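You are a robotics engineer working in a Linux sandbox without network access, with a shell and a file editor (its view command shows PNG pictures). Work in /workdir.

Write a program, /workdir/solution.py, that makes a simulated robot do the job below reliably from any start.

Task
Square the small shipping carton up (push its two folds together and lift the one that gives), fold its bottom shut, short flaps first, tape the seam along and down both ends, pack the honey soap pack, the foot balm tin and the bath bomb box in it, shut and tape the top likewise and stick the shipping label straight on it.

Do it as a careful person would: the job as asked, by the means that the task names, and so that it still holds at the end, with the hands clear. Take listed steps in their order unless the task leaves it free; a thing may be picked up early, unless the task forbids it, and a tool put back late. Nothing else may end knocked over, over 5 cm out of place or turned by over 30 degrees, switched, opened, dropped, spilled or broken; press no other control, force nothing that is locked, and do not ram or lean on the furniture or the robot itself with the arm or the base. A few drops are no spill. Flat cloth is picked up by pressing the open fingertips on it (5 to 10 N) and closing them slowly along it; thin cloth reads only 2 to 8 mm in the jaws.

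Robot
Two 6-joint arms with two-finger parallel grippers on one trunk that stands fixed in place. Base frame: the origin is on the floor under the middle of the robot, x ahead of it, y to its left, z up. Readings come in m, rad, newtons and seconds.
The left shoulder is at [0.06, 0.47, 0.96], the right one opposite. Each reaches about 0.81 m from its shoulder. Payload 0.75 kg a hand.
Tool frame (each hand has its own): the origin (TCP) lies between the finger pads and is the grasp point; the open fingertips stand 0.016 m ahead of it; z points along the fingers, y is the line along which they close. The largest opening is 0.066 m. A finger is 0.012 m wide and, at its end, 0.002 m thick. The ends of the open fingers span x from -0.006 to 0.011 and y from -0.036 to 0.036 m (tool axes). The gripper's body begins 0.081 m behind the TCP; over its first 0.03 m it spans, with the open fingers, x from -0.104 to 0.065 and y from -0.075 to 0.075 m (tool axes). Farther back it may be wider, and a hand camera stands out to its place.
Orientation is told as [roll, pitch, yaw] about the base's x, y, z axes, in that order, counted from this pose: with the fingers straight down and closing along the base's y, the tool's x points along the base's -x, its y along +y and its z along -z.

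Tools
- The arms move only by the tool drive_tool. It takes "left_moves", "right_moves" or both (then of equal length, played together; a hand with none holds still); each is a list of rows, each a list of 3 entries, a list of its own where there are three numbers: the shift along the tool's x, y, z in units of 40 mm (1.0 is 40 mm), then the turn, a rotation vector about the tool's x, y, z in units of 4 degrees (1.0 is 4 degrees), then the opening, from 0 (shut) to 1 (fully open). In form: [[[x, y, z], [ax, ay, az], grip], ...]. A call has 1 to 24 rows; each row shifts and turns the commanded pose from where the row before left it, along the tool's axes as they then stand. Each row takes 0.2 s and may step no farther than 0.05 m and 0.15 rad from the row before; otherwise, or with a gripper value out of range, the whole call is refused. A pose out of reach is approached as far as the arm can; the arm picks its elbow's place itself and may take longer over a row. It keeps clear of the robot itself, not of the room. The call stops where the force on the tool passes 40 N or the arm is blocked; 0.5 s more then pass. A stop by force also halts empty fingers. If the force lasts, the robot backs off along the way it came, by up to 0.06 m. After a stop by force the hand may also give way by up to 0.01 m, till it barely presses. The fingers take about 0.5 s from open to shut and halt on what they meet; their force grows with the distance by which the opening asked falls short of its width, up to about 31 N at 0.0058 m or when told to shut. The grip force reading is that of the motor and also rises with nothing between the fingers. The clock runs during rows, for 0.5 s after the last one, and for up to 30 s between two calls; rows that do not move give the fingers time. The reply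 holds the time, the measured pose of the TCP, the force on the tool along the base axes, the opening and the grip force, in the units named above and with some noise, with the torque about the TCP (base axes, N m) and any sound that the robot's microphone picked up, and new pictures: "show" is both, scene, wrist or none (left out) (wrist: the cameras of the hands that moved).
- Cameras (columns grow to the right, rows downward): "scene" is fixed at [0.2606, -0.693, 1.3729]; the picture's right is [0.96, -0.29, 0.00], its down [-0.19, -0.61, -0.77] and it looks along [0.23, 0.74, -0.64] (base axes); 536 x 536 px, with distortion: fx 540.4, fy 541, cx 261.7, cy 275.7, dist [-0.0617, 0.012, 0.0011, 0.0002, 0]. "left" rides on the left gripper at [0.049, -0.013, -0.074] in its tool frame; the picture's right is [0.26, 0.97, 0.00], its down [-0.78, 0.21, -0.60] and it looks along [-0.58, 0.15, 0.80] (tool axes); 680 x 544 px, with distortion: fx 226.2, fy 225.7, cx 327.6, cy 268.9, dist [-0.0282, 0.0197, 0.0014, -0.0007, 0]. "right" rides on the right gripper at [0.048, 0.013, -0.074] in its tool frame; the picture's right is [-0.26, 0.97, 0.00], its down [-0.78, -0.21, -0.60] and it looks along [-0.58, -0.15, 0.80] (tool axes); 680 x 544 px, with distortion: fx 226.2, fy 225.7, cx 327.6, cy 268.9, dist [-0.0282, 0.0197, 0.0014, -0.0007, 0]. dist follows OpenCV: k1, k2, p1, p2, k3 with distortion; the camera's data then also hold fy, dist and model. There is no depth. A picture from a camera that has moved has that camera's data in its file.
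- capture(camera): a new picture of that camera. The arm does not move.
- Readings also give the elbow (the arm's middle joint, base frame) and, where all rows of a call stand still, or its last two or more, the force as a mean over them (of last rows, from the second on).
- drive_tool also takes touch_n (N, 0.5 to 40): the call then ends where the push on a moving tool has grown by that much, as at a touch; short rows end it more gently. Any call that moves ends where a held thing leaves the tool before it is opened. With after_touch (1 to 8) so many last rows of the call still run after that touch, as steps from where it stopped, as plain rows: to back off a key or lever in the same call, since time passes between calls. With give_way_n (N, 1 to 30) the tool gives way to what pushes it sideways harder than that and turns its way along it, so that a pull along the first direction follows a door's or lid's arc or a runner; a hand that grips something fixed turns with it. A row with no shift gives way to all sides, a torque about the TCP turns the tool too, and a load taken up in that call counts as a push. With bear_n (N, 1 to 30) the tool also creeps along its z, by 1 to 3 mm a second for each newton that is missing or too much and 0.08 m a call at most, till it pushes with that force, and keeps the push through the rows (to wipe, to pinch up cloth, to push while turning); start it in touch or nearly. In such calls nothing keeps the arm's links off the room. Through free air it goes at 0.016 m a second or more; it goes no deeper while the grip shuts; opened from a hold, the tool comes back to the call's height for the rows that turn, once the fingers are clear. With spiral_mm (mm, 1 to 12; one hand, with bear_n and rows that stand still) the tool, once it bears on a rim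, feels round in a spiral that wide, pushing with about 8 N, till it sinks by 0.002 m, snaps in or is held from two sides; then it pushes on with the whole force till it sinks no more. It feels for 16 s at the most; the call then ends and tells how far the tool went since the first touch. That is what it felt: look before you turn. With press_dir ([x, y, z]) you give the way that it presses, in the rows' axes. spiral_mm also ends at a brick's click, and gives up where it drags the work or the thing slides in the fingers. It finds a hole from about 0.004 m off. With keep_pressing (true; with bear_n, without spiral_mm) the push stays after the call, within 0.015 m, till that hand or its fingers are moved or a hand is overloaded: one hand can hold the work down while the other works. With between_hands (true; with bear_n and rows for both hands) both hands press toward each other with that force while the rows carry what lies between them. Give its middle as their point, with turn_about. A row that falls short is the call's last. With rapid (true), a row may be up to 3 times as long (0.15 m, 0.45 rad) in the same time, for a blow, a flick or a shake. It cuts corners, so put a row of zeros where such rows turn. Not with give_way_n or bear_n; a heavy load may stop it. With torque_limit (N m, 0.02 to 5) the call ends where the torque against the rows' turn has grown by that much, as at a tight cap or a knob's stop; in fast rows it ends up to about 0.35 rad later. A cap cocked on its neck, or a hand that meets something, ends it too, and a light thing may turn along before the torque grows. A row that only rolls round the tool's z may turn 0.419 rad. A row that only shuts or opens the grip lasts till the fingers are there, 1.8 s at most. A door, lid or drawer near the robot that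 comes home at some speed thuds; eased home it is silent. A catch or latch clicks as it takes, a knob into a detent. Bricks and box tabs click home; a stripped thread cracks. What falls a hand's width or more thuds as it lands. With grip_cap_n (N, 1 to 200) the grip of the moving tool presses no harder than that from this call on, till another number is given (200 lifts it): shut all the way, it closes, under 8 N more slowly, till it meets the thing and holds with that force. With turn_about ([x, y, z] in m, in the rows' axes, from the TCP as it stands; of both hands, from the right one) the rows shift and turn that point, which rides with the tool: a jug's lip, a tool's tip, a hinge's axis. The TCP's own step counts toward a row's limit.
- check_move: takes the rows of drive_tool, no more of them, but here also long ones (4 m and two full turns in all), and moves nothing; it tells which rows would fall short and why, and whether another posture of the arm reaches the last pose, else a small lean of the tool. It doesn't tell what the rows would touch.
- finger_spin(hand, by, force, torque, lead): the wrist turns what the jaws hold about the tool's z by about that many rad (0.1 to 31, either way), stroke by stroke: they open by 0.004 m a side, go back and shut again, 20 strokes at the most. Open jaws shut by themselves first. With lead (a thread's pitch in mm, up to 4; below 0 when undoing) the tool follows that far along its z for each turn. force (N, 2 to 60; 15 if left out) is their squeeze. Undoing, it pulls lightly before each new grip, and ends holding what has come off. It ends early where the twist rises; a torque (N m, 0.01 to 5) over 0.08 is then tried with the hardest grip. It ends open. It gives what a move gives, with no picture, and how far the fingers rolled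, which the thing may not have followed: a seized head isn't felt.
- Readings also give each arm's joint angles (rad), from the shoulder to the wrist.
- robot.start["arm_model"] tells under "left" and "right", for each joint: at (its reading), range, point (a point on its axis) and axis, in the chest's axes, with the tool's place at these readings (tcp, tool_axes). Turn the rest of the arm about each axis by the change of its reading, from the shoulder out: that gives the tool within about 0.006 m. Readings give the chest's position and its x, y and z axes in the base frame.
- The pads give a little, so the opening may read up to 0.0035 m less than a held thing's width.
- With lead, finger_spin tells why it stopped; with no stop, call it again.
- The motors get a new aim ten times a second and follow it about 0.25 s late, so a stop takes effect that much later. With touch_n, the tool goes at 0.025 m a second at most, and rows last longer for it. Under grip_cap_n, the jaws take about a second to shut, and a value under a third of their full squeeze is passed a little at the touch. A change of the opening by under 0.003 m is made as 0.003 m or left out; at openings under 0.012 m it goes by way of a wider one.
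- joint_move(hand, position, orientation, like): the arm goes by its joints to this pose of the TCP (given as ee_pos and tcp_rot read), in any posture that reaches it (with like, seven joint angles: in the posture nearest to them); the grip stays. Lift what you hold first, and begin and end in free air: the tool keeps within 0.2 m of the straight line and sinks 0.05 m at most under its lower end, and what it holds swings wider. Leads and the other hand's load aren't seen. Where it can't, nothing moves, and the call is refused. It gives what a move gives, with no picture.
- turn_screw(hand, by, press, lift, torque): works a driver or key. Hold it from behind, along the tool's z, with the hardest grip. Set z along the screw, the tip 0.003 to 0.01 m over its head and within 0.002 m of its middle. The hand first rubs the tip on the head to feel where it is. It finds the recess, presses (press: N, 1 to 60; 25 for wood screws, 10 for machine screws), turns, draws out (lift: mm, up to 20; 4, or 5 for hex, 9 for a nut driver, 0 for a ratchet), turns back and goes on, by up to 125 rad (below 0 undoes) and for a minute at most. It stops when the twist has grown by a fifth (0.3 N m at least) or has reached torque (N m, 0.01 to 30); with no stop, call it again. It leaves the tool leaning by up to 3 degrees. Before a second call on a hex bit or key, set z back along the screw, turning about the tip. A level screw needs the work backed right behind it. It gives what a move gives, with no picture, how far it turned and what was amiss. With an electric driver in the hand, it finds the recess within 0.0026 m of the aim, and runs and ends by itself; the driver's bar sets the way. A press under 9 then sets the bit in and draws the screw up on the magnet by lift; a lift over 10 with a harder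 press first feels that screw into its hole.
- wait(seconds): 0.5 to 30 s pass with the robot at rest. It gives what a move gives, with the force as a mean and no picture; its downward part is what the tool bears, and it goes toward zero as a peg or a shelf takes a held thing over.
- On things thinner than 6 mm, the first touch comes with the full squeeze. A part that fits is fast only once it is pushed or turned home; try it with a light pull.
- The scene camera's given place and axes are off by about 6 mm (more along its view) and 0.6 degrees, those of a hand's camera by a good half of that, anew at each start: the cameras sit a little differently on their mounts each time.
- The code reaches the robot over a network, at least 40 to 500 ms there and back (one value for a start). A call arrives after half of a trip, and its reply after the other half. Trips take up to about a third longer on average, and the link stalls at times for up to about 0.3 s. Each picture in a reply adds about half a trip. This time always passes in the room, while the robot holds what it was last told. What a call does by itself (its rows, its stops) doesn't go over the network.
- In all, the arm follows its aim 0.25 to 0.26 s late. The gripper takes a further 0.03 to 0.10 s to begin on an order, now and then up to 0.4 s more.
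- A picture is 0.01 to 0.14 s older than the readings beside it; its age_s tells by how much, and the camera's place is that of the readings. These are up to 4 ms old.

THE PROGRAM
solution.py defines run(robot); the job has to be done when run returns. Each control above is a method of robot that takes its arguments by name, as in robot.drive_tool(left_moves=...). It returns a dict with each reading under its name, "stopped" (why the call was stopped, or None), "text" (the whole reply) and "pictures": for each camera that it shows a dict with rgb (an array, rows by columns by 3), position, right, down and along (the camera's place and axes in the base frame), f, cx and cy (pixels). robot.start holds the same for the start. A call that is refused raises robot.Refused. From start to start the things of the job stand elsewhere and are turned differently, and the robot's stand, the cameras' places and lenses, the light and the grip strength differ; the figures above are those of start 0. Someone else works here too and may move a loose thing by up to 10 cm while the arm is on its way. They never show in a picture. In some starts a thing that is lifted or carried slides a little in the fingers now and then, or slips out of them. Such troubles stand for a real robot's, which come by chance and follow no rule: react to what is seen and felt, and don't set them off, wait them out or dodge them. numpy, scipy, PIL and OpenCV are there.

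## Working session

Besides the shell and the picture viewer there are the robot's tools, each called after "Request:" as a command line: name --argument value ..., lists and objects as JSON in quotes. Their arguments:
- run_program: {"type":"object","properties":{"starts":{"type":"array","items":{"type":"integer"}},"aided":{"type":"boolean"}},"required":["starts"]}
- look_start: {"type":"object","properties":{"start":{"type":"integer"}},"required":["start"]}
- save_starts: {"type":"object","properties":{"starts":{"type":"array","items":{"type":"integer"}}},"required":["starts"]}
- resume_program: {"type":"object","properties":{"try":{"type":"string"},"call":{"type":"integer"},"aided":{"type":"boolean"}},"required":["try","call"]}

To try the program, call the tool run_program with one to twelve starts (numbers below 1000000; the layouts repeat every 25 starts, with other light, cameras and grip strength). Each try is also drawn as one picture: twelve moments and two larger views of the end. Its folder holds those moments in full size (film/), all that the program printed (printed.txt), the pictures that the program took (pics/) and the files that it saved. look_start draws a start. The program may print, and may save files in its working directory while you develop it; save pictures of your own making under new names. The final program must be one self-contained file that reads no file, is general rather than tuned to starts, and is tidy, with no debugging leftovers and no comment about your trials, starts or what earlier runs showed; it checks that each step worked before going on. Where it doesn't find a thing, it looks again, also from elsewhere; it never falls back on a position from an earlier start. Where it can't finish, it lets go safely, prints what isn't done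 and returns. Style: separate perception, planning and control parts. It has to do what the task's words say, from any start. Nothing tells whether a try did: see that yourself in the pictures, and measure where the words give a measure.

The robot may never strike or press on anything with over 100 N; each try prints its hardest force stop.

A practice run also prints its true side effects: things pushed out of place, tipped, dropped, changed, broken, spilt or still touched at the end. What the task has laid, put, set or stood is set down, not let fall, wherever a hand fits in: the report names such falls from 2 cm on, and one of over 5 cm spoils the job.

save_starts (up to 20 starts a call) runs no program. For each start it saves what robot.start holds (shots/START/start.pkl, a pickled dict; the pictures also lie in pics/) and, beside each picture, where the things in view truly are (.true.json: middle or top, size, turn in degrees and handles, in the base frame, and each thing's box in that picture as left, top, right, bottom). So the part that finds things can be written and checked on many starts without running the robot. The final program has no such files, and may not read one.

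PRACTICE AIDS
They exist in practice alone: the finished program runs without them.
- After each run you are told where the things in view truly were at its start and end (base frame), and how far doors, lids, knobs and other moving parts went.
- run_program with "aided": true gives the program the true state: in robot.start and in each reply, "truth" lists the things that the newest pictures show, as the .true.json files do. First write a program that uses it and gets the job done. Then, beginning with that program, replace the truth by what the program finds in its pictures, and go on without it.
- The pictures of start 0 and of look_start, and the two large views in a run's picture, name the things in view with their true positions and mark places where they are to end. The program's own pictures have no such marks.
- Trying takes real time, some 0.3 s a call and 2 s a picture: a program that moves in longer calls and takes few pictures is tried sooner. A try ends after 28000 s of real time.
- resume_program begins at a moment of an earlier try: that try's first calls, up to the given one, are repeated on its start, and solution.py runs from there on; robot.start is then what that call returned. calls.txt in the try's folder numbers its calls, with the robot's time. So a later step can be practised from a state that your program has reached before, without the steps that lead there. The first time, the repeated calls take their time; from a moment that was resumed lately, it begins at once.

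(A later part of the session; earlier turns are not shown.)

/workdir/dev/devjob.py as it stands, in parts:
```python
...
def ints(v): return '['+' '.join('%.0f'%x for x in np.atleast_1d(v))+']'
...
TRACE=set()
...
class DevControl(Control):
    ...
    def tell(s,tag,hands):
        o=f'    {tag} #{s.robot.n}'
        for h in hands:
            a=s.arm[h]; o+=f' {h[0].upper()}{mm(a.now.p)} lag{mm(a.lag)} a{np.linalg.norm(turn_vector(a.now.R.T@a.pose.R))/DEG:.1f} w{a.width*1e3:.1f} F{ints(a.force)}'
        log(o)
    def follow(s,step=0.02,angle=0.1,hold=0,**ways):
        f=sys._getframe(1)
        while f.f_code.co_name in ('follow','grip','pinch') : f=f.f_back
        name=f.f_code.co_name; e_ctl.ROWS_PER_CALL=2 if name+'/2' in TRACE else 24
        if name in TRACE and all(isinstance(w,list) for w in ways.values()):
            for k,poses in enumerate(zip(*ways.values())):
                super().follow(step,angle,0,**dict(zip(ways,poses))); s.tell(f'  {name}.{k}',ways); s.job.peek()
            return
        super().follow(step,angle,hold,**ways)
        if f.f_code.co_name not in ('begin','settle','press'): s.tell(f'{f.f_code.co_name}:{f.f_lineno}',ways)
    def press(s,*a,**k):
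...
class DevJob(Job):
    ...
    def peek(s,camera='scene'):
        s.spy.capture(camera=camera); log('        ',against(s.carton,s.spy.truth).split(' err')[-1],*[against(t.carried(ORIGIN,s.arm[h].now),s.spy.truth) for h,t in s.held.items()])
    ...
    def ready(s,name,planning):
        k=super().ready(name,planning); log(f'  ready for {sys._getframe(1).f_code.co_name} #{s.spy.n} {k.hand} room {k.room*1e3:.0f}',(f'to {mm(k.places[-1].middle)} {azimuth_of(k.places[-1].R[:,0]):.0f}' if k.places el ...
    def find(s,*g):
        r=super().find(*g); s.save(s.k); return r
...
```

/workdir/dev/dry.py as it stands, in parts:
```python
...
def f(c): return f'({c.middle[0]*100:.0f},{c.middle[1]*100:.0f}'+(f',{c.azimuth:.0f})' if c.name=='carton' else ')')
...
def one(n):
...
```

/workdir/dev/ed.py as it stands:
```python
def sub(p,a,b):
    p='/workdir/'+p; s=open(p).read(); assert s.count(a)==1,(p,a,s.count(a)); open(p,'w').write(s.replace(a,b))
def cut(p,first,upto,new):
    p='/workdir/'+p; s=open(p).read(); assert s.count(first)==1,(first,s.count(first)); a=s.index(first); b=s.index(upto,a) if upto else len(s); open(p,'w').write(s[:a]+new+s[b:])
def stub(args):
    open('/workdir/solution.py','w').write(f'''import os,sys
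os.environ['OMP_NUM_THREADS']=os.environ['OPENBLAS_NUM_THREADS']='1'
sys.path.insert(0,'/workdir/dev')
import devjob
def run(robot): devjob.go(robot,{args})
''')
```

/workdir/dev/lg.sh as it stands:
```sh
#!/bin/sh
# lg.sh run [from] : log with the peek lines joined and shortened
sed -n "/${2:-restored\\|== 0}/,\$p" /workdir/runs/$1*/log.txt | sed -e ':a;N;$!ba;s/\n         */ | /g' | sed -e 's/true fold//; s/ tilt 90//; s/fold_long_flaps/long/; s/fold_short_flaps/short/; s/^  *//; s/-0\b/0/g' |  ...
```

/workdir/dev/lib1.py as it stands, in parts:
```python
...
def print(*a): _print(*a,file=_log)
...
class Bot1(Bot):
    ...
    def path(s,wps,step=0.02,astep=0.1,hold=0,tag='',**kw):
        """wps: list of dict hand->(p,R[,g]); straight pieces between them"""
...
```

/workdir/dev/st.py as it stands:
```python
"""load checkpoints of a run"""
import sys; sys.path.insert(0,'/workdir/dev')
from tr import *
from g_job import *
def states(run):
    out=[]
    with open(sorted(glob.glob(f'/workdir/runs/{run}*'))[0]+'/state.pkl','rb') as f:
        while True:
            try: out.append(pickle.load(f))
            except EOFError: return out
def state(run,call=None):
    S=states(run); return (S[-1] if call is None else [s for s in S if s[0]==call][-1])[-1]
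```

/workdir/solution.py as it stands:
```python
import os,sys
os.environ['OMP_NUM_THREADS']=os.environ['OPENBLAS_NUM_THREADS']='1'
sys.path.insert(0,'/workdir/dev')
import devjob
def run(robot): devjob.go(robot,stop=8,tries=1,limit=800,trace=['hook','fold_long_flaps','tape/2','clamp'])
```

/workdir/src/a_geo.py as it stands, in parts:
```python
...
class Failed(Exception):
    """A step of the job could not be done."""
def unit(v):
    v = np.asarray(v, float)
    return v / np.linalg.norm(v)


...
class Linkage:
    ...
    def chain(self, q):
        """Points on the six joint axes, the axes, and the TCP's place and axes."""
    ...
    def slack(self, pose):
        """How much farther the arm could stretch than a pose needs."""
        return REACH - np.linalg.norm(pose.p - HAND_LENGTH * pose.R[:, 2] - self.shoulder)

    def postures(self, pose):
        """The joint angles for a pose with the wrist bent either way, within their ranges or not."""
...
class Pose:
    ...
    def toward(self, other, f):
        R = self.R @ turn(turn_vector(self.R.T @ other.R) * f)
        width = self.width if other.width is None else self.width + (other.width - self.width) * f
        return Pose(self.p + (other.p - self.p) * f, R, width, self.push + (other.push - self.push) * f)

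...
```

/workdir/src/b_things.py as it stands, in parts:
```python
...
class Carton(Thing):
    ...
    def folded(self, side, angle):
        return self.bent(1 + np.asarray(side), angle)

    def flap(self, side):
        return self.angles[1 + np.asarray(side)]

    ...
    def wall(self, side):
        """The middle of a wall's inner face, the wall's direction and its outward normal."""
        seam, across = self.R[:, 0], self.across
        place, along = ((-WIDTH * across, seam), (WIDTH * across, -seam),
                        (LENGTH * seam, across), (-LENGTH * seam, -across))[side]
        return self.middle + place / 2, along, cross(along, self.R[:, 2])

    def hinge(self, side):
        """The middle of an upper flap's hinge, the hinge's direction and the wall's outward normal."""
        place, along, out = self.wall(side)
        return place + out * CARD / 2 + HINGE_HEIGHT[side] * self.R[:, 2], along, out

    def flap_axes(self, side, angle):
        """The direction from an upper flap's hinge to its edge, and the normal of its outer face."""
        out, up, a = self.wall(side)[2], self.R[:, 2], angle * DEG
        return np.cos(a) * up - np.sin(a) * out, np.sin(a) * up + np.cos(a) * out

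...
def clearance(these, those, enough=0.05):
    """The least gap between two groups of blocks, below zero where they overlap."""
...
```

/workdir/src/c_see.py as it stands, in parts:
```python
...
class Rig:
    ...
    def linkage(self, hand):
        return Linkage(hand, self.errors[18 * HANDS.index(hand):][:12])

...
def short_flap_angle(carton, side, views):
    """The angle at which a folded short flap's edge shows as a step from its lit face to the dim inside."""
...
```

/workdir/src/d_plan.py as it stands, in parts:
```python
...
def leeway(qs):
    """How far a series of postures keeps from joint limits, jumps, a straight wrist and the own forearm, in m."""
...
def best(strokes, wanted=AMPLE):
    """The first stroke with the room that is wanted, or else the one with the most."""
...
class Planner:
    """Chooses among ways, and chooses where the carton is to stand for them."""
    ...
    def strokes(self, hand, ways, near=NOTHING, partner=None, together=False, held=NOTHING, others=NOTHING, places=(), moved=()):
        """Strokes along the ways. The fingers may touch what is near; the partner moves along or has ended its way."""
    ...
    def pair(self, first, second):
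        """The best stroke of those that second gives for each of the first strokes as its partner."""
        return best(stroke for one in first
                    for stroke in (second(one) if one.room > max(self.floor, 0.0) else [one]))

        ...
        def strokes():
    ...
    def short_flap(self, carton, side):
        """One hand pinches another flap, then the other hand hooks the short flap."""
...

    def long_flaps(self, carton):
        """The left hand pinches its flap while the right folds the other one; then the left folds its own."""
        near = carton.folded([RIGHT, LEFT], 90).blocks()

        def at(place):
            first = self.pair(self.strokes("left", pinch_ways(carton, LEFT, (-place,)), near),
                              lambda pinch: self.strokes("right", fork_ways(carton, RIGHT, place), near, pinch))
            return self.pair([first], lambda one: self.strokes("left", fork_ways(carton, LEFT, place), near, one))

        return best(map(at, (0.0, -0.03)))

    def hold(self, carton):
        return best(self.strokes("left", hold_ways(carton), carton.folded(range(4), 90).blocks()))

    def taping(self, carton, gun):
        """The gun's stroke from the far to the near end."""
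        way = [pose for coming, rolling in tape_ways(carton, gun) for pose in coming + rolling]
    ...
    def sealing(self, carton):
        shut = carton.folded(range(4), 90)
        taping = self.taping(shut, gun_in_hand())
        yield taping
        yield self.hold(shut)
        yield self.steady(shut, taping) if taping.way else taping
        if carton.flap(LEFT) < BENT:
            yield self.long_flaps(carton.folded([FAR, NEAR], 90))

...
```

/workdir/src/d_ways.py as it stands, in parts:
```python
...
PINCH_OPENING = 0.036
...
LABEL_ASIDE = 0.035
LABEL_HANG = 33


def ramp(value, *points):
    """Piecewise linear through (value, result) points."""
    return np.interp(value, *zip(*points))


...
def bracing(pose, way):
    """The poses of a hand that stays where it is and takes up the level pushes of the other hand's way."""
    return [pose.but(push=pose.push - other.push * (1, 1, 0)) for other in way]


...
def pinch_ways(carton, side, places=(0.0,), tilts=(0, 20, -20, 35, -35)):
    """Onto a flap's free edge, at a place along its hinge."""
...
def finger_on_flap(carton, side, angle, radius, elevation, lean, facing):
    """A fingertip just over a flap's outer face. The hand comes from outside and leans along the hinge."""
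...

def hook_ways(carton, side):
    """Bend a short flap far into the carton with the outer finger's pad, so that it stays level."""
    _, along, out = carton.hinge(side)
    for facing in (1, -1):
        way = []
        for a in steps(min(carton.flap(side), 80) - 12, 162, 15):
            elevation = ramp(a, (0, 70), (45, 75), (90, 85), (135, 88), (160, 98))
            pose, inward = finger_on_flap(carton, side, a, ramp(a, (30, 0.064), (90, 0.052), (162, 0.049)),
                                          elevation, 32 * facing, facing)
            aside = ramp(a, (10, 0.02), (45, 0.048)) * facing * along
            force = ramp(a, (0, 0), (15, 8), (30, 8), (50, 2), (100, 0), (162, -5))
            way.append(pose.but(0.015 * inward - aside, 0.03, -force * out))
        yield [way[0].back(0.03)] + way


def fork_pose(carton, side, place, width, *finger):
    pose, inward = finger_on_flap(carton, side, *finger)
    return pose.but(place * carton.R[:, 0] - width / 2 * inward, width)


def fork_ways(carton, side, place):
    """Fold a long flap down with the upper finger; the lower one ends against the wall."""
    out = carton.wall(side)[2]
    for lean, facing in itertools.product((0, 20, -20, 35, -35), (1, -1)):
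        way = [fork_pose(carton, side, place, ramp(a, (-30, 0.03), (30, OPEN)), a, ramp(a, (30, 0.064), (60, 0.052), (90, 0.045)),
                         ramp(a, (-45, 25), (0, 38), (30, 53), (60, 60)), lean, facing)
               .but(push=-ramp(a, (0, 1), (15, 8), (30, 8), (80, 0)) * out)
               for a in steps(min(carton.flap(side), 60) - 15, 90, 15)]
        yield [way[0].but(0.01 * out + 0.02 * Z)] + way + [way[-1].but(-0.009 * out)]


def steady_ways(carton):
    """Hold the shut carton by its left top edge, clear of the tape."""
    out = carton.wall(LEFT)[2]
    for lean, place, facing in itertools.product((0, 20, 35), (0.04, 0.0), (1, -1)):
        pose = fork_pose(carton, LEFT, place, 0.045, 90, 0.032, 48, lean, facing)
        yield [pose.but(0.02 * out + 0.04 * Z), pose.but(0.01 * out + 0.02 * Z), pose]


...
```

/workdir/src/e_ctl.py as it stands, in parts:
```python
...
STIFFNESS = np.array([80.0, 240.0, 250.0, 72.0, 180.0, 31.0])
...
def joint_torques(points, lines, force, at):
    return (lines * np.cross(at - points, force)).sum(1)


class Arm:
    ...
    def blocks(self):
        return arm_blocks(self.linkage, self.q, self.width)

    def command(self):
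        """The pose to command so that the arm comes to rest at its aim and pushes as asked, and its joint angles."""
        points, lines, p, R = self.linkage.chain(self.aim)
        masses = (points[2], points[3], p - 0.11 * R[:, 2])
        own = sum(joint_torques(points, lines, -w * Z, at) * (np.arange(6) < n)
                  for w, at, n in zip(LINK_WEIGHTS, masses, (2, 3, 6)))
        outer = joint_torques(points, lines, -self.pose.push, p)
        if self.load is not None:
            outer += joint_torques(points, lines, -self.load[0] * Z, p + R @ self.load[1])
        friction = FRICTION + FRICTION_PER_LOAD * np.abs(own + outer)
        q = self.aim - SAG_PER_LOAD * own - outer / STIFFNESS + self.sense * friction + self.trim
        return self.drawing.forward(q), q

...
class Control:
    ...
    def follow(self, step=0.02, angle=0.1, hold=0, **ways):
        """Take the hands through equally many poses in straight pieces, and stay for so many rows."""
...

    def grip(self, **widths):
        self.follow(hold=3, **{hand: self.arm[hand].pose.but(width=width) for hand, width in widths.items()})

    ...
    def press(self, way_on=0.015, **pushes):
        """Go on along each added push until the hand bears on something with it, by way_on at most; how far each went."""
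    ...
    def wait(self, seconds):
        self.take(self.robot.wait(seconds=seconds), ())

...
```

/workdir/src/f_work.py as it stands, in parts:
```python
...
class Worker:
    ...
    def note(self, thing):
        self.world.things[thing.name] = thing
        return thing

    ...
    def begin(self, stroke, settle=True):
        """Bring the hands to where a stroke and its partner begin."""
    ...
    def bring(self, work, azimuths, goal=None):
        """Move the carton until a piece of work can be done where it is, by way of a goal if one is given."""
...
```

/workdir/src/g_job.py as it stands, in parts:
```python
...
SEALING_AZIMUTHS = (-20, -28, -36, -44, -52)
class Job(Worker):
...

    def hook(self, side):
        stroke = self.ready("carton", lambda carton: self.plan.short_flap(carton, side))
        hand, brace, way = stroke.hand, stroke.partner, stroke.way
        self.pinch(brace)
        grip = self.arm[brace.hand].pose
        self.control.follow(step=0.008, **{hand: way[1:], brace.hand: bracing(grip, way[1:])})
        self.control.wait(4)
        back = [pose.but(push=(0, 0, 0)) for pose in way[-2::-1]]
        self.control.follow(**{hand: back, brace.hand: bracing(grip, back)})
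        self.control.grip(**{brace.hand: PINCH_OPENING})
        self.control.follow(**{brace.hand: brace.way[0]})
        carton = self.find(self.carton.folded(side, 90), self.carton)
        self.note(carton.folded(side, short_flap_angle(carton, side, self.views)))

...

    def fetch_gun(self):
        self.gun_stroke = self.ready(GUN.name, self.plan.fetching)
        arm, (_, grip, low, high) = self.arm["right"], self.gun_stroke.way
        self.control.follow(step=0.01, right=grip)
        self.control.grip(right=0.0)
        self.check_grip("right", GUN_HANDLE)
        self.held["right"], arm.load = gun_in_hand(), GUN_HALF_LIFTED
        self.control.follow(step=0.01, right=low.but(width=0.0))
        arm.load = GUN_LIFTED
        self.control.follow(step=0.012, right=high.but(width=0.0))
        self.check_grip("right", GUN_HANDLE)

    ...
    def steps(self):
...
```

```bash
cd /workdir && cat > /tmp/e1.py <<'EOF'
from ed import *
cut('src/d_ways.py','def hook_ways(carton, side):','def fork_pose','''def creasing_push(carton, side, angle):
    """The push that folds a flap on to an angle."""
    return -ramp(angle - carton.flap(side), (0, 0), (15, CREASE_FORCE[side])) * carton.flap_axes(side, angle)[1]


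def hook_ways(carton, side):
    """Fold a short flap level with the shut fingertips, in line with the hand that braces the carton. Then bend it far
    into the carton with the outer finger's pad, so that it stays level; for that the hand leans and keeps to one side."""
    _, along, out = carton.hinge(side)

    def tipping(a, facing):
        pose, _ = finger_on_flap(carton, side, a, ramp(a, (20, 0.062), (60, 0.054)), ramp(a, (0, 50), (90, 62)), 10 * facing, facing)
        return pose.but(-(side == FAR) * 0.04 * facing * along, 0.0, creasing_push(carton, side, a))

    def hooking(a, facing):
        pose, inward = finger_on_flap(carton, side, a, ramp(a, (90, 0.052), (162, 0.049)),
                                      ramp(a, (45, 75), (90, 85), (135, 88), (160, 98)), 32 * facing, facing)
        return pose.but(0.015 * inward - 0.048 * facing * along, 0.03, ramp(a, (100, 0), (162, 5)) * out)

    for facing in (1, -1):
        level = [tipping(a, facing) for a in np.linspace(min(carton.flap(side), 80) - 12, 98, FIRST_PASS - 1)]
        yield ([level[0].back(0.03)] + level + [tipping(a, facing).but(push=(0, 0, 0)) for a in (60, 25)]
               + [hooking(a, facing) for a in steps(25, 162, 15)])


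''')
cut('src/d_ways.py','def fork_ways(carton, side, place):','def steady_ways','''def fork_ways(carton, side, place):
    """Fold a long flap down with the upper finger; the lower one ends against the wall."""
    out = carton.wall(side)[2]
    for lean, facing in itertools.product((0, 20, -20, 35, -35), (1, -1)):
        way = [fork_pose(carton, side, place, ramp(a, (-30, 0.03), (20, OPEN)), a, ramp(a, (20, 0.062), (50, 0.049), (90, 0.047)),
                         ramp(a, (-45, 25), (0, 40), (20, 50)), lean, facing).but(push=creasing_push(carton, side, a))
               for a in steps(min(carton.flap(side), 60) - 15, 90, 13)]
        yield [way[0].but(0.01 * out + 0.02 * Z)] + way + [way[-1].but(-0.003 * out)]


''')
sub('src/d_ways.py','LABEL_HANG = 33\n','LABEL_HANG = 33\nCREASE_FORCE = (6.0, 6.0, 4.5, 4.5)\nFIRST_PASS = 10\n')
cut('src/d_plan.py','    def long_flaps(self, carton):','    def hold(self','''    def long_flaps(self, carton):
        """One hand folds its flap and stays on it while the other folds its own. A pinch braces a first flap that is fresh."""
        near = carton.folded([RIGHT, LEFT], 90).blocks()
        first, second = sorted((("right", RIGHT), ("left", LEFT)), key=lambda one: carton.flap(one[1]) < BENT)

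        def at(place):
            def forks(hand, side, partner=None):
                return self.strokes(hand, fork_ways(carton, side, place), near, partner)

            pinches = self.strokes("left", pinch_ways(carton, LEFT, (-place,)), near)
            leading = best(forks(*first)) if carton.flap(first[1]) > BENT else self.pair(pinches, lambda one: forks(*first, one))
            return self.pair([leading], lambda one: forks(*second, one))

        return best(map(at, (0.0, -0.03)))

''')
sub('src/d_plan.py','        if carton.flap(LEFT) < BENT:\n','        if min(carton.flap([RIGHT, LEFT])) < BENT:\n')
sub('src/e_ctl.py','''    def command(self):''','''    def give(self, way):
        """How far the hand yields along a direction to each newton."""
        points, lines, p, _ = self.linkage.chain(self.aim)
        return (joint_torques(points, lines, way, p) ** 2 / STIFFNESS).sum()

    def command(self):''')
sub('src/e_ctl.py','''    def grip(self, **widths):''','''    def steer(self, way, **ways):
        """Follow poses against a resistance along a direction, and push more or less so that the hands keep to them."""
        before = np.array([self.arm[hand].lag @ way for hand in ways])
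        extra = np.zeros(len(ways))
        for poses in zip(*ways.values()):
            for _ in range(2):
                self.follow(step=0.008, hold=1, **{hand: pose.but(push=pose.push + more * way)
                                                   for hand, pose, more in zip(ways, poses, extra)})
                late = [self.arm[hand].lag @ way for hand in ways] - before
                extra = np.clip(extra + 0.8 * late / [self.arm[hand].give(way) for hand in ways], -6, 6)
                if np.abs(late).max() < 0.004:
                    break
        self.follow(step=0.008, **dict(zip(ways, poses)))

    def grip(self, **widths):''')
cut('src/g_job.py','    def hook(self, side):','    def fetch_gun','''    def crease(self, hand, way, braced=True):
        """Push a flap over; the other hand holds against it."""
        brace = {OTHER[hand]: bracing(self.arm[OTHER[hand]].pose, way)} if braced else {}
        self.control.steer(unit((way[-1].tip - way[0].tip) * (1, 1, 0)), **{hand: way}, **brace)

    def hook(self, side):
        stroke = self.ready("carton", lambda carton: self.plan.short_flap(carton, side))
        hand, brace, deep = stroke.hand, stroke.partner, stroke.way[FIRST_PASS:]
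        self.pinch(brace)
        grip = self.arm[brace.hand].pose
        self.crease(hand, stroke.way[1:FIRST_PASS])
        self.control.follow(step=0.008, **{hand: deep, brace.hand: bracing(grip, deep)})
        self.control.wait(4)
        back = [pose.but(push=(0, 0, 0)) for pose in deep[:1:-1]]
        self.control.follow(**{hand: back, brace.hand: bracing(grip, back)})
        self.control.grip(**{brace.hand: PINCH_OPENING})
        self.control.follow(**{hand: back[-1].back(0.04), brace.hand: brace.way[0]})
        carton = self.find(self.carton.folded(side, 90), self.carton)
        self.note(carton.folded(side, short_flap_angle(carton, side, self.views)))

    def fold_long_flaps(self):
        for _ in range(3):
            if self.carton.shut:
                return
            self.bring(self.plan.sealing, SEALING_AZIMUTHS)
            second = self.ready("carton", self.plan.long_flaps)
            first, pinch = second.partner, second.partner.partner
            if pinch:
                self.pinch(pinch)
            self.crease(first.hand, first.way[1:], braced=pinch is not None)
            self.control.press(0.006, **{first.hand: -8 * Z})
            if pinch:
                self.control.grip(left=PINCH_OPENING)
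                self.control.follow(left=pinch.way[0])
            self.busy.add(first.hand)
            self.begin(second)
            self.crease(second.hand, second.way[1:])
            self.control.press(0.006, **{second.hand: -6 * Z})
            self.control.wait(4)
            self.busy.clear()
            self.control.follow(step=0.01, **{one.hand: one.way[-1].back(0.08).but(push=(0, 0, 0)) for one in (first, second)})
            self.find(*(self.carton.folded(sides, 50) for sides in ([RIGHT, LEFT], RIGHT, LEFT)), self.carton)
        raise Failed("the long flaps do not stay down")

''')
sub('dev/devjob.py',"""        if f.f_code.co_name not in ('begin','settle','press'): s.tell(f'{f.f_code.co_name}:{f.f_lineno}',ways)""",
"""        if name=='steer':
            if name in TRACE: s.tell('  steer '+' '.join(ints(s.arm[h].pose.push) for h in ways),ways); s.job.peek()
        elif name not in ('begin','settle','press'): s.tell(f'{name}:{f.f_lineno}',ways)""")
stub("stop=9,tries=1,limit=1200,trace=['hook','steer','tape/2','clamp']")
EOF
PYTHONPATH=dev python3 /tmp/e1.py && cat /tmp/k1.py; sed -n 1,60p dev/dry.py
```

```text
import sys; sys.path.insert(0,'/workdir/dev')
from lk import *
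from why import why,NAMES
for run,call,side in (('064_start2',320,NEAR),('064_start20',289,NEAR),('064_start2',355,FAR)):
    w=state(run,call)['world']; P=Planner(w); c=w.carton; k=P.short_flap(c,side)
    print(run,call,k.hand,k.room,'facing',k.way[-1].R[:,0]@c.hinge(side)[1],k.way[-1].p, (k.postures[-1]/DEG).round())
    B=c.blocks(); obst=np.concatenate([B[[0,1,4,5]]])
    for i,(pose,bl) in enumerate(zip(k.way,k.blocks)):
        cl=[clearance(b[None],obst) for b in bl]; j=int(np.argmin(cl))
        print('  ',i,'near %.0f'%(cl[j]*1e3),j,'partner %.0f'%(1e3*clearance(bl,k.partner.blocks[-1])),'other %.0f'%(1e3*clearance(bl,P.obstacles(()))),'lee %.0f'%(1e3*leeway(k.postures[i:i+1])),'slack %.0f'%(1e3*P.linkage[k.hand].slack(pose)),(k.postures[i]/DEG).round())
"""kinematic dry run of the whole job with belief as perception"""
import sys; sys.path.insert(0,'/workdir/dev')
from mock import *
from worlds import world
import f_work,g_job,traceback
from g_job import *
def f(c): return f'({c.middle[0]*100:.0f},{c.middle[1]*100:.0f}'+(f',{c.azimuth:.0f})' if c.name=='carton' else ')')
class Dry(Job):
    def look(s,*c): s.control.robot.pics+=len(c); return []
    def survey(s):
        s.rest(*HANDS); s.world=world(s.layout); s.plan=Planner(s.world); s.choose_stations()
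    def check_grip(s,*a): pass
    def move_good(s,name,p): r=super().move_good(name,p); s.log.append(name[:2]+f(r)); return r
    def drag(s,k): super().drag(k); s.log.append('drag'+f(k.places[-1]))
    def lug(s,k): super().lug(k); s.log.append(('two' if k.partner else 'lug')+f(k.places[-1]))
    def clamp(s,k): super().clamp(k); s.log.append('clamp'+f(k.places[-1]))
f_work.locate=lambda g,v:g[0]; f_work.confirm=lambda t,v:t; g_job.gun_in_view=lambda g,h,v:g
def one(n):
    m=Mock(n); j=Dry(m); m.control=j.control; j.layout=n; j.log=[]; t0=time.time()
    try:
        for words,step in j.steps():
            t1=time.time(); step(); j.log.append('|'+(f'{time.time()-t1:.0f}s' if time.time()-t1>15 else ''))
        res='OK'
    except Exception as e:
        res=f'FAIL {words}: {e} '+'<'.join(f'{x.name}:{x.lineno}' for x in traceback.extract_tb(e.__traceback__)[:0:-1])+' carton'+f(j.carton)
    pickle.dump((j.world,j.arrangement,j.folding_station,j.packing_station),open(f'/tmp/w{n}.pkl','wb'))
    print(n,res,f'cpu {time.time()-t0:.0f} sim {m.t:.0f}','S'+f(j.folding_station),'P'+f(j.packing_station),'' if 'Q' in sys.argv else ' '.join(j.log),flush=True)
if __name__=='__main__':
    import multiprocessing as mp
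    mp.Pool(2).map(one,[int(a) for a in sys.argv[1:] if a.isdigit()] or range(25),1)
```

```bash
cd /workdir && export OMP_NUM_THREADS=1 && cat > /tmp/k1.py <<'EOF'
import sys; sys.path.insert(0,'/workdir/dev')
from lk import *
for run,call,side in (('064_start2',320,NEAR),('064_start20',289,NEAR),('064_start2',355,FAR)):
    w=state(run,call)['world']; P=Planner(w); c=w.carton; k=P.short_flap(c,side)
    print(run,call,k.hand,k.room,'facing',k.way[-1].R[:,0]@c.hinge(side)[1])
    B=c.blocks(); obst=np.concatenate([B[[0,1,4,5]]])
    o=[]
    for i,(pose,bl) in enumerate(zip(k.way,k.blocks)):
        cl=[clearance(b[None],obst) for b in bl]; j=int(np.argmin(cl))
        o.append('%d:n%.0f/%d p%.0f l%.0f s%.0f'%(i,cl[j]*1e3,j,1e3*clearance(bl,k.partner.blocks[-1]),1e3*leeway(k.postures[max(0,i-1):i+1]),1e3*P.linkage[k.hand].slack(pose)))
    print('  '.join(o))
w=state('065_start2',499)['world']; P=Planner(w); k=P.long_flaps(w.carton); print(k.room,k.partner.room,k.partner.partner.room,len(k.way))
for one in (k,k.partner): print(one.hand,one.way[-1].R[:,2]@w.carton.R, one.way[-1].R[:,0]@w.carton.R)
EOF
python3 /tmp/k1.py && python3 dev/dry.py 2 20
```

```text
064_start2 320 left 0.005927028999383206 facing 0.8471517953586897
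0:n50/0 p50 l45 s179  1:n45/9 p50 l43 s173  2:n44/9 p50 l43 s160  3:n42/6 p50 l42 s144  4:n30/1 p50 l43 s130  5:n16/1 p50 l43 s120  6:n3/1 p50 l44 s112  7:n-4/1 p50 l44 s106  8:n-7/1 p50 l44 s100  9:n-8/1 p50 l44 s101  10:n-0/1 p50 l42 s111  11:n34/1 p50 l41 s134  12:n17/11 p45 l22 s72  13:n17/1 p35 l43 s64  14:n13/1 p24 l43 s54  15:n13/1 p15 l42 s42  16:n13/1 p11 l42 s32  17:n13/1 p24 l38 s27  18:n13/1 p35 l37 s29  19:n13/1 p46 l37 s33  20:n9/4 p50 l37 s39  21:n3/2 p45 l34 s33  22:n-5/2 p40 l31 s30
064_start20 289 left 0.007618390990706597 facing 0.8475842773838067
0:n50/0 p50 l45 s231  1:n47/9 p50 l42 s225  2:n42/9 p50 l43 s211  3:n41/6 p50 l42 s192  4:n30/1 p50 l43 s176  5:n16/1 p50 l43 s164  6:n3/1 p50 l44 s155  7:n-6/1 p50 l44 s147  8:n-8/1 p50 l44 s142  9:n-9/1 p50 l44 s142  10:n0/1 p50 l42 s154  11:n34/1 p50 l41 s180  12:n15/11 p50 l27 s98  13:n15/11 p42 l43 s90  14:n12/1 p32 l43 s79  15:n12/1 p23 l42 s66  16:n12/1 p16 l43 s55  17:n12/1 p29 l44 s49  18:n13/1 p40 l44 s52  19:n13/4 p50 l44 s56  20:n8/4 p50 l44 s62  21:n2/2 p50 l43 s56  22:n-6/2 p47 l43 s53
064_start2 355 right 0.012 facing -0.8466436195817435
0:n37/8 p50 l45 s181  1:n24/8 p50 l43 s182  2:n17/7 p50 l43 s176  3:n18/7 p50 l43 s169  4:n17/6 p50 l43 s164  5:n13/9 p50 l44 s161  6:n14/9 p50 l44 s159  7:n14/9 p50 l44 s157  8:n15/9 p50 l44 s156  9:n6/3 p50 l44 s158  10:n14/9 p50 l43 s159  11:n18/10 p50 l42 s166  12:n18/11 p50 l17 s177  13:n19/11 p50 l44 s173  14:n17/1 p50 l44 s167  15:n15/1 p49 l43 s160  16:n14/1 p38 l43 s155  17:n13/1 p33 l44 s152  18:n13/1 p29 l44 s155  19:n12/1 p34 l44 s159  20:n12/1 p37 l44 s165  21:n5/2 p46 l43 s161  22:n-3/2 p50 l43 s160
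0.012 0.012 0.012 12
left [ 0.341 -0.602 -0.722] [-0.94  -0.219 -0.262]
right [-0.343  0.606 -0.718] [ 0.939  0.221 -0.262]
2 OK cpu 22 sim 1234 S(41,-2,-58) P(38,2,-60) | ho(49,42) ba(59,42) fo(49,32) | drag(39,-23,-100) | lug(41,-2,-58) | | lug(43,-3,-34) | | clamp(43,-3,-104) | lug(39,2,-42) two(39,2,-42) ho(35,3) fo(39,-2) lug(38,2,-60) ba(42,1) | | lug(41,-1,-32) | | clamp(41,-6,-30) | |
20 OK cpu 25 sim 1274 S(46,-2,-70) P(45,7,-60) | ho(49,40) ba(59,40) fo(39,40) | drag(48,-21,-87) | lug(47,-6,-27) | lug(46,-2,-70) | lug(48,-7,-41) | | clamp(48,-7,-111) | lug(46,-8,-26) two(46,-8,-26) lug(45,7,-60) ho(48,6) fo(40,8) ba(46,12) | lug(43,5,-68) | lug(46,-1,-34) | | | |
```

```bash
cd /workdir && export OMP_NUM_THREADS=1 && cat > /tmp/e1.py <<'EOF'
from ed import *
sub('src/d_ways.py',"ramp(a, (0, 50), (90, 62)), 10 * facing, facing)\n        return pose.but(-(side == FAR) * 0.04 * facing * along, 0.0,","42, 8 * facing * (side == FAR), facing)\n        return pose.but(-(0.04 if side == FAR else 0.004) * facing * along, 0.0,")
EOF
PYTHONPATH=dev python3 /tmp/e1.py && python3 /tmp/k1.py
```

```text
064_start2 320 left 0.004729206843533833 facing 0.8471517953586897
0:n50/0 p50 l45 s179  1:n49/9 p50 l43 s172  2:n44/9 p50 l43 s161  3:n42/9 p50 l44 s152  4:n42/9 p50 l44 s144  5:n29/1 p50 l44 s140  6:n16/1 p50 l44 s138  7:n14/1 p50 l44 s137  8:n11/2 p50 l44 s137  9:n7/2 p50 l44 s139  10:n14/1 p50 l42 s138  11:n42/9 p50 l42 s146  12:n17/11 p45 l5 s72  13:n17/1 p35 l43 s64  14:n13/1 p24 l43 s54  15:n13/1 p15 l42 s42  16:n13/1 p11 l42 s32  17:n13/1 p24 l38 s27  18:n13/1 p35 l37 s29  19:n13/1 p46 l37 s33  20:n9/4 p50 l37 s39  21:n3/2 p45 l34 s33  22:n-5/2 p40 l31 s30
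064_start20 289 left 0.007618390990706597 facing -0.8484922318284813
0:n50/0 p50 l33 s260  1:n50/0 p50 l27 s250  2:n45/6 p50 l27 s236  3:n41/6 p50 l28 s224  4:n41/6 p50 l27 s215  5:n29/1 p50 l25 s209  6:n16/1 p50 l23 s207  7:n10/1 p50 l20 s205  8:n10/1 p50 l18 s205  9:n6/2 p50 l15 s208  10:n13/1 p50 l15 s207  11:n41/6 p50 l22 s217  12:n18/1 p50 l13 s80  13:n14/1 p48 l43 s72  14:n10/1 p36 l43 s61  15:n8/1 p23 l42 s49  16:n8/1 p17 l42 s39  17:n8/1 p19 l42 s33  18:n9/1 p30 l41 s35  19:n9/1 p41 l41 s39  20:n6/4 p49 l41 s45  21:n-1/4 p50 l38 s39  22:n-6/4 p50 l35 s36
064_start2 355 right 0.007376945173137084 facing -0.8466436195817435
0:n40/8 p50 l45 s188  1:n24/8 p50 l43 s188  2:n17/7 p50 l44 s184  3:n17/7 p50 l44 s181  4:n16/6 p50 l44 s180  5:n12/6 p50 l44 s181  6:n12/6 p50 l44 s182  7:n13/6 p50 l44 s183  8:n13/6 p50 l44 s186  9:n12/2 p50 l44 s188  10:n12/6 p50 l42 s182  11:n17/7 p50 l43 s181  12:n18/11 p50 l7 s177  13:n19/11 p50 l44 s173  14:n17/1 p50 l44 s167  15:n15/1 p49 l43 s160  16:n14/1 p38 l43 s155  17:n13/1 p33 l44 s152  18:n13/1 p29 l44 s155  19:n12/1 p34 l44 s159  20:n12/1 p37 l44 s165  21:n5/2 p46 l43 s161  22:n-3/2 p50 l43 s160
0.012 0.012 0.012 12
left [ 0.341 -0.602 -0.722] [-0.94  -0.219 -0.262]
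right [-0.343  0.606 -0.718] [ 0.939  0.221 -0.262]
```

```bash
cd /workdir && export OMP_NUM_THREADS=1 && cat > /tmp/e1.py <<'EOF'
from ed import *
sub('src/d_ways.py',"""        yield ([level[0].back(0.03)] + level + [tipping(a, facing).but(push=(0, 0, 0)) for a in (60, 25)]
               + [hooking(a, facing) for a in steps(25, 162, 15)])
""","""        back = [tipping(a, facing).but(push=(0, 0, 0)) for a in (60, 25)]
        deep = [hooking(a, facing) for a in steps(25, 162, 15)]
        yield [level[0].back(0.03)] + level + back + [back[-1].toward(deep[0], 0.5)] + deep
""")
sub('src/g_job.py',"deep[:1:-1]]","deep[:2:-1]]")
EOF
PYTHONPATH=dev python3 /tmp/e1.py && python3 /tmp/k1.py | grep -v "^0:" && python3 dev/dry.py 2
```

```text
064_start2 320 left 0.005927028999383206 facing 0.8471517953586897
064_start20 289 left 0.007618390990706597 facing 0.8475842773838067
064_start2 355 right 0.012 facing -0.8466436195817435
0.012 0.012 0.012 12
left [ 0.341 -0.602 -0.722] [-0.94  -0.219 -0.262]
right [-0.343  0.606 -0.718] [ 0.939  0.221 -0.262]
2 OK cpu 22 sim 1251 S(41,-2,-66) P(38,2,-60) | ho(49,42) ba(59,42) fo(49,32) | drag(39,-23,-100) | lug(41,-2,-66) | | lug(43,-3,-34) | | clamp(43,-3,-104) | lug(39,2,-42) two(39,2,-42) ho(35,3) fo(39,-2) lug(38,2,-60) ba(42,1) | | lug(41,-1,-32) | | clamp(41,-6,-30) | |
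```

Request:
resume_program --try "064_start2" --call 304 --aided true

```text
start 2: the program ran to its end; ended at 809 s after 278 calls; force stops 0; side effects: none; picture: runs/066_start2/film.png
truly, at the start (base frame, m): small shipping carton middle [0.445, -0.145, 0.742], turned -90.0 degrees; honey soap pack middle [0.461, 0.181, 0.754], turned 15.0 degrees; small shipping carton inside top [0.4, -0.145, 0.818], turned -90.0 degrees; foot balm tin middle [0.426, 0.086, 0.756], turned -16.0 degrees; bath bomb box middle [0.329, 0.103, 0.761], turned 121.0 degrees; shipping label middle [0.585, 0.125, 0.815], turned -90.0 degrees; small shipping carton left bottom flap middle [0.36, -0.11, 0.748], turned to 0.0 degrees (shut 90.0, open 0.0); small shipping carton front bottom flap middle [0.356, -0.145, 0.742], turned to 0.0 degrees (shut 90.0, open 0.0); small shipping carton back bottom flap middle [0.356, -0.295, 0.751], turned to 0.0 degrees (shut 90.0, open 0.0); small shipping carton left wall middle [0.445, -0.11, 0.748], turned to 2.0 degrees (shut 90.0, open 0.0); small shipping carton back wall middle [0.445, -0.295, 0.751], turned to 178.0 degrees (shut 90.0, open 0.0); label feeder middle [0.611, 0.125, 0.777], turned -90.0 degrees; small shipping carton left top flap middle [0.53, -0.11, 0.748], turned to 0.0 degrees (shut 90.0, open 0.0); small shipping carton front top flap middle [0.534, -0.145, 0.742], turned to 0.0 degrees (shut 90.0, open 0.0); small shipping carton back top flap middle [0.534, -0.295, 0.751], turned to 0.0 degrees (shut 90.0, open 0.0)
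truly, at the end (base frame, m): small shipping carton middle [0.452, -0.093, 0.866], turned 98.0 degrees; honey soap pack middle [0.494, 0.426, 0.754], turned -5.0 degrees; small shipping carton inside top [0.376, -0.103, 0.911], turned 98.0 degrees; foot balm tin middle [0.597, 0.424, 0.756], turned -20.0 degrees; bath bomb box middle [0.447, 0.348, 0.761], turned 164.0 degrees; shipping label middle [0.585, 0.125, 0.815], turned -90.0 degrees; small shipping carton right bottom flap middle [0.36, 0.007, 0.95], turned to 16.3 degrees (shut 90.0, open 0.0); small shipping carton left bottom flap middle [0.39, -0.203, 0.951], turned to 1.5 degrees (shut 90.0, open 0.0); small shipping carton back bottom flap middle [0.27, -0.098, 0.942], turned to -48.4 degrees (shut 90.0, open 0.0); small shipping carton right wall middle [0.36, 0.017, 0.866], turned to 82.5 degrees (shut 90.0, open 0.0); small shipping carton front bottom flap middle [0.453, -0.093, 0.955], turned to -1.1 degrees (shut 90.0, open 0.0); small shipping carton back wall middle [0.299, -0.094, 0.866], turned to 97.5 degrees (shut 90.0, open 0.0); small shipping carton left wall middle [0.39, -0.204, 0.866], turned to 82.5 degrees (shut 90.0, open 0.0); small shipping carton right top flap middle [0.36, 0.016, 0.781], turned to 1.3 degrees (shut 90.0, open 0.0); small shipping carton left top flap middle [0.391, -0.205, 0.781], turned to -1.2 degrees (shut 90.0, open 0.0); small shipping carton back top flap middle [0.295, -0.095, 0.778], turned to -5.2 degrees (shut 90.0, open 0.0)
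truly, parts that move: small shipping carton left bottom flap turns from 90 (shut) to 0 (open) degrees: 0 at the start, 0 to 3.3 on the way, 1.5 at the end; small shipping carton front bottom flap turns from 90 (shut) to 0 (open) degrees: 0 at the start, -2.8 to 0.9 on the way, -1.1 at the end; small shipping carton back bottom flap turns from 90 (shut) to 0 (open) degrees: 0 at the start, -103.2 to 0.3 on the way, -48.4 at the end; small shipping carton left wall turns from 90 (shut) to 0 (open) degrees: 2 at the start, 2 to 90.4 on the way, 82.5 at the end; small shipping carton back wall turns from 90 (shut) to 0 (open) degrees: 178 at the start, 89.6 to 178 on the way, 97.5 at the end; small shipping carton left top flap turns from 90 (shut) to 0 (open) degrees: 0 at the start, -1.2 to 0 on the way, -1.2 at the end; small shipping carton front top flap turns from 90 (shut) to 0 (open) degrees: 0 at the start, -1 to 0.8 on the way, -0.1 at the end; small shipping carton back top flap turns from 90 (shut) to 0 (open) degrees: 0 at the start, -20.6 to 0.4 on the way, -5.2 at the end
gave up at fold the short flaps of the bottom
```

```bash
cd /workdir && sh dev/lg.sh 066_start2 "" 230 | head -70
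```

```text
restored /workdir/runs/065_start2/state.pkl 304 4
== 4 fold the short flaps of the bottom #304 t440 cpu1
confirm #313 t470 carton [393 -78 865] az-84.0 [91 0 1 6 0] err[0 -1 -1]~0  90.4 [1 0 2 0] [? 0 0 0] yaw -84.0 agree 0.81 0s
ready for hook #322 left room 6 
hook:94 #323 R[403 -182 972] lag[1 -1 0] a0.3 w35.8 F[0 1 1]
hook:94 #324 R[404 -182 972] lag[0 -2 0] a0.4 w2.6 F[-1 0 3]
steer [0 0 0] [0 0 0] #325 L[382 62 982] lag[0 -1 1] a0.3 w0.0 F[-2 2 0] R[404 -182 972] lag[0 -2 0] a0.5 w2.6 F[-1 2 3] | [1 -4 -1]~2  90.0 [1 0 4 0] [? 0 0 0] yaw -84.0
steer [0 -1 0] [0 0 0] #327 L[383 46 985] lag[1 0 1] a0.3 w0.0 F[-2 2 -1] R[404 -182 972] lag[0 -1 0] a0.5 w2.6 F[0 0 3] | [14 -2 -1]~15  82.7 [1 0 4 3] [? 0 0 0] yaw -76.0
steer [1 -5 -1] [-1 4 0] #329 L[380 27 983] lag[6 4 1] a0.5 w0.0 F[-2 3 0] R[403 -182 972] lag[1 -2 0] a0.3 w2.6 F[1 -2 2] | [44 10 -1]~46  66.3 [1 0 5 1] [? 0 0 0] yaw -60.0
steer [0 -2 -2] [0 4 0] #331 L[383 17 973] lag[3 1 4] a0.8 w0.0 F[-2 3 0] R[402 -181 972] lag[2 -3 0] a0.3 w2.6 F[0 0 2] | [46 10 -1]~47  66.1 [1 0 5 1] [? 0 0 0] yaw -59.0
steer [0 -1 -3] [0 3 0] #333 L[387 11 961] lag[1 -2 6] a0.9 w0.0 F[-2 2 0] R[402 -180 972] lag[1 -3 0] a0.5 w2.6 F[1 0 3] | [46 9 -1]~48  66.0 [1 0 5 1] [? 0 0 0] yaw -59.0
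steer [0 -2 -4] [0 1 0] #335 L[387 3 949] lag[1 -2 6] a0.7 w0.0 F[-1 3 1] R[403 -180 972] lag[1 -4 0] a0.6 w2.6 F[0 1 4] | [32 -20 0]~73  64.8 [1 0 5 ?] [0 0 0 ?] yaw -58.0
steer [0 -2 -4] [0 0 0] #337 L[386 -3 936] lag[4 -1 8] a0.8 w0.0 F[-2 2 1] R[403 -181 972] lag[0 -3 0] a0.3 w2.6 F[0 1 4] | [34 -17 -1]~72  63.2 [1 0 5 ?] [0 0 0 ?] yaw -56.0
steer [0 -2 -4] [0 -2 0] #339 L[385 -7 923] lag[5 -1 9] a1.4 w0.0 F[-2 3 0] R[404 -183 972] lag[0 -1 1] a0.2 w2.6 F[0 0 4] | [34 -16 -1]~71  62.6 [1 0 5 ?] [0 0 0 ?] yaw -56.0
steer [0 -2 -4] [0 -3 0] #341 L[386 -9 913] lag[4 1 6] a0.7 w0.0 F[0 1 1] R[405 -183 972] lag[-1 0 1] a0.3 w2.6 F[-1 2 5] | [34 -15 -1]~71  62.0 [1 0 5 ?] [0 0 0 ?] yaw -55.0
steer [0 1 -4] [0 -1 0] #343 L[386 -9 911] lag[4 0 8] a1.0 w0.0 F[0 0 1] R[405 -183 972] lag[-1 0 0] a0.3 w2.6 F[0 1 4] | [34 -14 -1]~71  62.1 [1 0 5 ?] [0 0 0 ?] yaw -55.0
hook.0 #345 L[388 0 953] lag[1 1 0] a0.4 w0.0 F[-1 -1 -1] R[405 -183 972] lag[-1 -1 1] a0.4 w2.6 F[0 2 6] | [30 -17 -1]~73  64.0 [1 0 5 ?] [0 0 0 ?] yaw -57.0
hook.1 #347 L[386 21 981] lag[1 1 -1] a0.4 w0.0 F[2 -1 0] R[405 -183 972] lag[-1 -1 1] a0.5 w2.6 F[0 1 5] | [30 -18 -1]~74  64.1 [1 0 5 ?] [0 0 0 ?] yaw -57.0
hook.2 #349 L[404 14 978] lag[1 0 1] a0.5 w15.0 F[-2 2 -1] R[405 -183 972] lag[-2 -1 0] a0.5 w2.6 F[0 2 5] | [30 -18 -1]~74  64.2 [1 0 5 ?] [0 0 0 ?] yaw -57.0
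hook.3 #351 L[422 8 977] lag[1 0 1] a0.4 w29.8 F[-1 3 0] R[405 -182 972] lag[-1 -2 1] a0.6 w2.6 F[0 2 5] | [30 -18 -1]~74  64.3 [1 0 5 ?] [0 0 0 ?] yaw -57.0
hook.4 #353 L[425 -2 971] lag[0 -2 1] a0.5 w29.8 F[0 3 0] R[405 -182 972] lag[-1 -2 1] a0.6 w2.6 F[0 2 5] | [30 -18 -1]~74  64.4 [1 0 5 ?] [0 0 0 ?] yaw -58.0
hook.5 #355 L[429 -11 965] lag[-2 -2 -2] a0.3 w29.8 F[-2 5 1] R[405 -182 972] lag[-1 -2 1] a0.6 w2.6 F[-1 2 5] | [31 -17 -1]~73  63.5 [1 0 5 ?] [0 0 0 ?] yaw -57.0
hook.6 #357 L[432 -17 964] lag[-5 -4 -12] a1.2 w29.4 F[-4 8 6] R[406 -184 972] lag[-2 0 0] a0.6 w2.6 F[1 0 5] | [32 -15 0]~71  62.0 [1 0 5 ?] [0 0 0 ?] yaw -56.0
hook.7 #359 L[435 -22 966] lag[-8 -4 -26] a2.7 w28.8 F[-5 10 14] R[408 -187 972] lag[-4 3 1] a0.9 w2.6 F[1 -1 4] | [31 -10 0]~71  60.4 [1 0 5 ?] [0 0 0 ?] yaw -55.0
hook.8 #361 L[436 -27 966] lag[-8 -1 -39] a4.0 w28.5 F[-7 12 19] R[410 -190 972] lag[-6 6 1] a1.2 w2.6 F[2 -1 4] | [30 -7 0]~71  59.3 [1 0 5 ?] [0 -1 0 ?] yaw -55.0
hook.9 #363 L[438 -28 966] lag[-10 2 -51] a5.5 w28.5 F[-6 8 28] R[410 -190 972] lag[-6 6 1] a1.2 w2.6 F[1 -1 4] | [30 -7 0]~70  59.0 [1 0 5 ?] [0 -1 0 ?] yaw -55.0
hook.10 #365 L[439 -27 966] lag[-12 5 -63] a7.6 w29.4 F[-2 4 31] R[410 -189 972] lag[-6 6 1] a1.1 w2.6 F[0 -1 5] | [30 -6 -1]~71  59.3 [1 -1 5 ?] [0 -1 0 ?] yaw -55.0
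hook.11 #367 L[446 -21 965] lag[-20 6 -72] a9.6 w31.4 F[5 -6 27] R[410 -190 972] lag[-6 7 1] a1.1 w2.6 F[-2 -1 6] | [30 -6 0]~70  59.8 [1 -9 5 ?] [0 -1 0 ?] yaw -55.0
hook.12 #369 L[464 13 911] lag[-38 -20 -27] a5.8 w29.8 F[7 2 5] R[410 -193 970] lag[-6 9 2] a1.3 w2.6 F[-2 0 5] | [47 10 1]~61  49.6 [1 -86 4 ?] [? -20 1 ?] yaw -45.0 tilt 92
hook.13 #371 L[452 25 883] lag[-27 -22 -5] a3.9 w29.8 F[3 2 3] R[409 -192 970] lag[-6 8 2] a1.1 w2.6 F[-2 2 3] | [46 9 1]~60  49.7 [1 -102 4 ?] [? -17 1 ?] yaw -44.0 tilt 91
hook.0 #374 L[451 24 883] lag[-27 -21 -5] a3.5 w29.4 F[2 7 1] R[409 -191 971] lag[-5 8 1] a1.2 w2.6 F[0 -2 2] | [46 9 0]~60  49.4 [1 -103 6 ?] [? -13 1 ?] yaw -44.0 tilt 91
hook.1 #376 L[452 17 887] lag[-27 -23 -3] a3.5 w28.8 F[7 2 0] R[410 -193 971] lag[-7 9 1] a1.5 w2.6 F[0 -4 4] | [30 -18 0]~64  46.0 [1 ? -98 ?] [? ? 1 ?] yaw -44.0
hook.2 #378 L[453 8 899] lag[-26 -23 -6] a3.7 w28.5 F[5 4 2] R[412 -195 971] lag[-8 11 1] a2.0 w3.2 F[1 -4 5] | [29 -14 0]~61  43.2 [1 ? -87 ?] [? ? 1 ?] yaw -43.0
hook.3 #380 L[455 4 905] lag[-28 -25 -1] a3.6 w28.5 F[-1 14 1] R[412 -196 970] lag[-8 13 2] a2.2 w3.2 F[0 -5 5] | [29 -12 -1]~62  42.5 [1 ? -83 ?] [? ? 1 ?] yaw -43.0
hook.4 #382 L[455 -3 917] lag[-27 -23 -3] a3.6 w28.5 F[-1 12 2] R[412 -197 970] lag[-9 13 2] a2.3 w3.2 F[0 -4 4] | [29 -12 -1]~62  42.5 [1 ? -71 ?] [? ? 1 ?] yaw -43.0
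hook.5 #384 L[450 -11 935] lag[-22 -17 -8] a2.5 w29.1 F[2 4 1] R[412 -197 971] lag[-9 13 2] a2.2 w3.2 F[0 -2 5] | [29 -12 -1]~62  42.7 [1 ? -54 ?] [-1 ? -9 ?] yaw -43.0
hook.6 #386 L[443 -16 945] lag[-15 -10 -5] a1.7 w29.4 F[5 -3 2] R[413 -195 971] lag[-9 12 1] a1.9 w2.6 F[0 -2 6] | [28 -14 0]~64  44.7 [1 ? -43 ?] [-1 ? -7 ?] yaw -43.0
hook.7 #388 L[435 -16 954] lag[-8 -5 -2] a1.0 w29.8 F[3 -4 1] R[411 -193 971] lag[-8 9 1] a1.5 w2.6 F[1 -2 4] | [29 -17 0]~67  47.5 [1 -43 6 ?] [-1 ? -6 ?] yaw -43.0
hook.8 #390 L[429 -12 966] lag[-3 -1 -3] a0.5 w29.8 F[2 -4 1] R[411 -193 971] lag[-8 9 1] a1.5 w2.6 F[2 -2 4] | [45 12 0]~60  48.0 [1 -48 6 ?] [-1 -6 1 ?] yaw -43.0
hook.9 #392 L[425 -4 974] lag[0 1 -3] a0.3 w29.8 F[3 -4 1] R[411 -193 971] lag[-8 9 1] a1.5 w2.6 F[1 -1 3] | [45 12 0]~59  48.1 [1 -48 6 ?] [-1 -6 1 ?] yaw -43.0
hook.10 #394 L[424 8 980] lag[0 -1 -2] a0.4 w29.8 F[2 -4 0] R[411 -192 971] lag[-7 9 1] a1.4 w2.6 F[1 -2 4] | [45 12 0]~59  48.3 [1 -48 6 ?] [-1 -6 1 ?] yaw -43.0
hook:101 #396 R[411 -193 972] lag[-7 9 0] a1.5 w36.5 F[1 0 0]
hook:102 #397 L[401 13 1012] lag[1 1 -2] a0.6 w29.8 F[2 -2 0] R[403 -180 1012] lag[0 0 0] a0.1 w36.5 F[0 0 -1]
locate #406 t564 None  2s
expected carton [393 -78 865] az-84.0 [91 0 1 6 90] err[41 14 0]~62  65.0 [1 -48 1 ?] [-1 -6 1 ?] yaw -46.0
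locate #413 t575 None  2s
expected carton [393 -78 865] az-84.0 [91 0 1 6 90] err[41 14 0]~62  65.0 [1 -48 1 ?] [-1 -6 1 ?] yaw -46.0
locate #422 t593 None  3s
expected carton [393 -78 865] az-84.0 [91 0 1 6 90] err[41 14 0]~62  65.0 [1 -48 1 ?] [-1 ? 1 ?] yaw -46.0
locate #430 t608 carton [334 -123 866] az-45.7 [65 2 -1 1 2] err[3 -4 0]~5  68.0 [-3 -48 31 1] [1 -6 1 ?] yaw -45.0 agree 0.65 3s
flap seen at 1.7073558143794623
confirm #436 t619 None  0s
expected carton [334 -123 866] az-45.7 [65 2 -1 1 2] err[-4 -19 0]~57  69.1 [-1 -48 ? 1] [-1 -6 ? ?] yaw -28.0
locate #445 t630 carton [336 -76 865] az-27.2 [69 -1 15 16 2] err[-1 1 -1]~1  69.1 [-1 -48 16 1] [-1 -6 ? -1] yaw -28.0 agree 0.65 1s
confirm #452 t639 carton [335 -77 865] az-27.6 [69 -1 15 16 2] err[-1 0 -1]~1  69.1 [-1 -48 16 1] [-1 -6 1 -1] yaw -28.0 agree 0.67 0s
ready for bring #455 right room 9 to [370 -95 865] -84
lug:211 #456 R[422 -115 974] lag[1 -2 -4] a0.3 w35.8 F[2 4 0]
lug:211 #457 R[423 -116 974] lag[1 -1 -3] a0.5 w2.6 F[3 2 0]
lug:212 #458 R[387 -191 974] lag[-1 1 -3] a0.8 w2.6 F[2 1 2]
lug:214 #459 R[386 -190 973] lag[0 0 -3] a0.9 w36.5 F[1 1 1]
lug:215 #460 R[387 -178 1009] lag[1 -2 0] a0.6 w36.5 F[-2 -2 -1]
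locate #468 t663 None  1s
expected carton [370 -95 865] az-83.5 [69 -1 15 16 2] err[2 -2 -1]~2  68.1 [-1 -48 15 1] [0 ? 1 -1] yaw -83.0
locate #475 t674 carton [368 -93 865] az97.2 [67 -49 22 2 16] err[-1 1 -1]~2  68.1 [-48 -1 1 15] [-6 ? -1 1] yaw -83.0 agree 0.73 2s
confirm #484 t684 carton [367 -93 865] az97.9 [67 -49 22 2 16] err[-1 0 -1]~1  68.1 [-48 -1 1 15] [-6 0 -1 1] yaw -83.0 agree 0.94 0s
ready for bring #485 right room 8 to [370 -95 865] -84
lug:211 #486 R[352 15 973] lag[0 1 -1] a0.3 w35.8 F[2 4 0]
lug:211 #487 R[352 14 974] lag[0 2 -2] a0.5 w2.2 F[2 4 0]
lug:212 #490 R[382 -204 973] lag[0 0 -1] a0.3 w2.2 F[-1 1 4]
lug:214 #491 R[382 -205 970] lag[1 1 2] a0.4 w36.2 F[-2 0 0]
```

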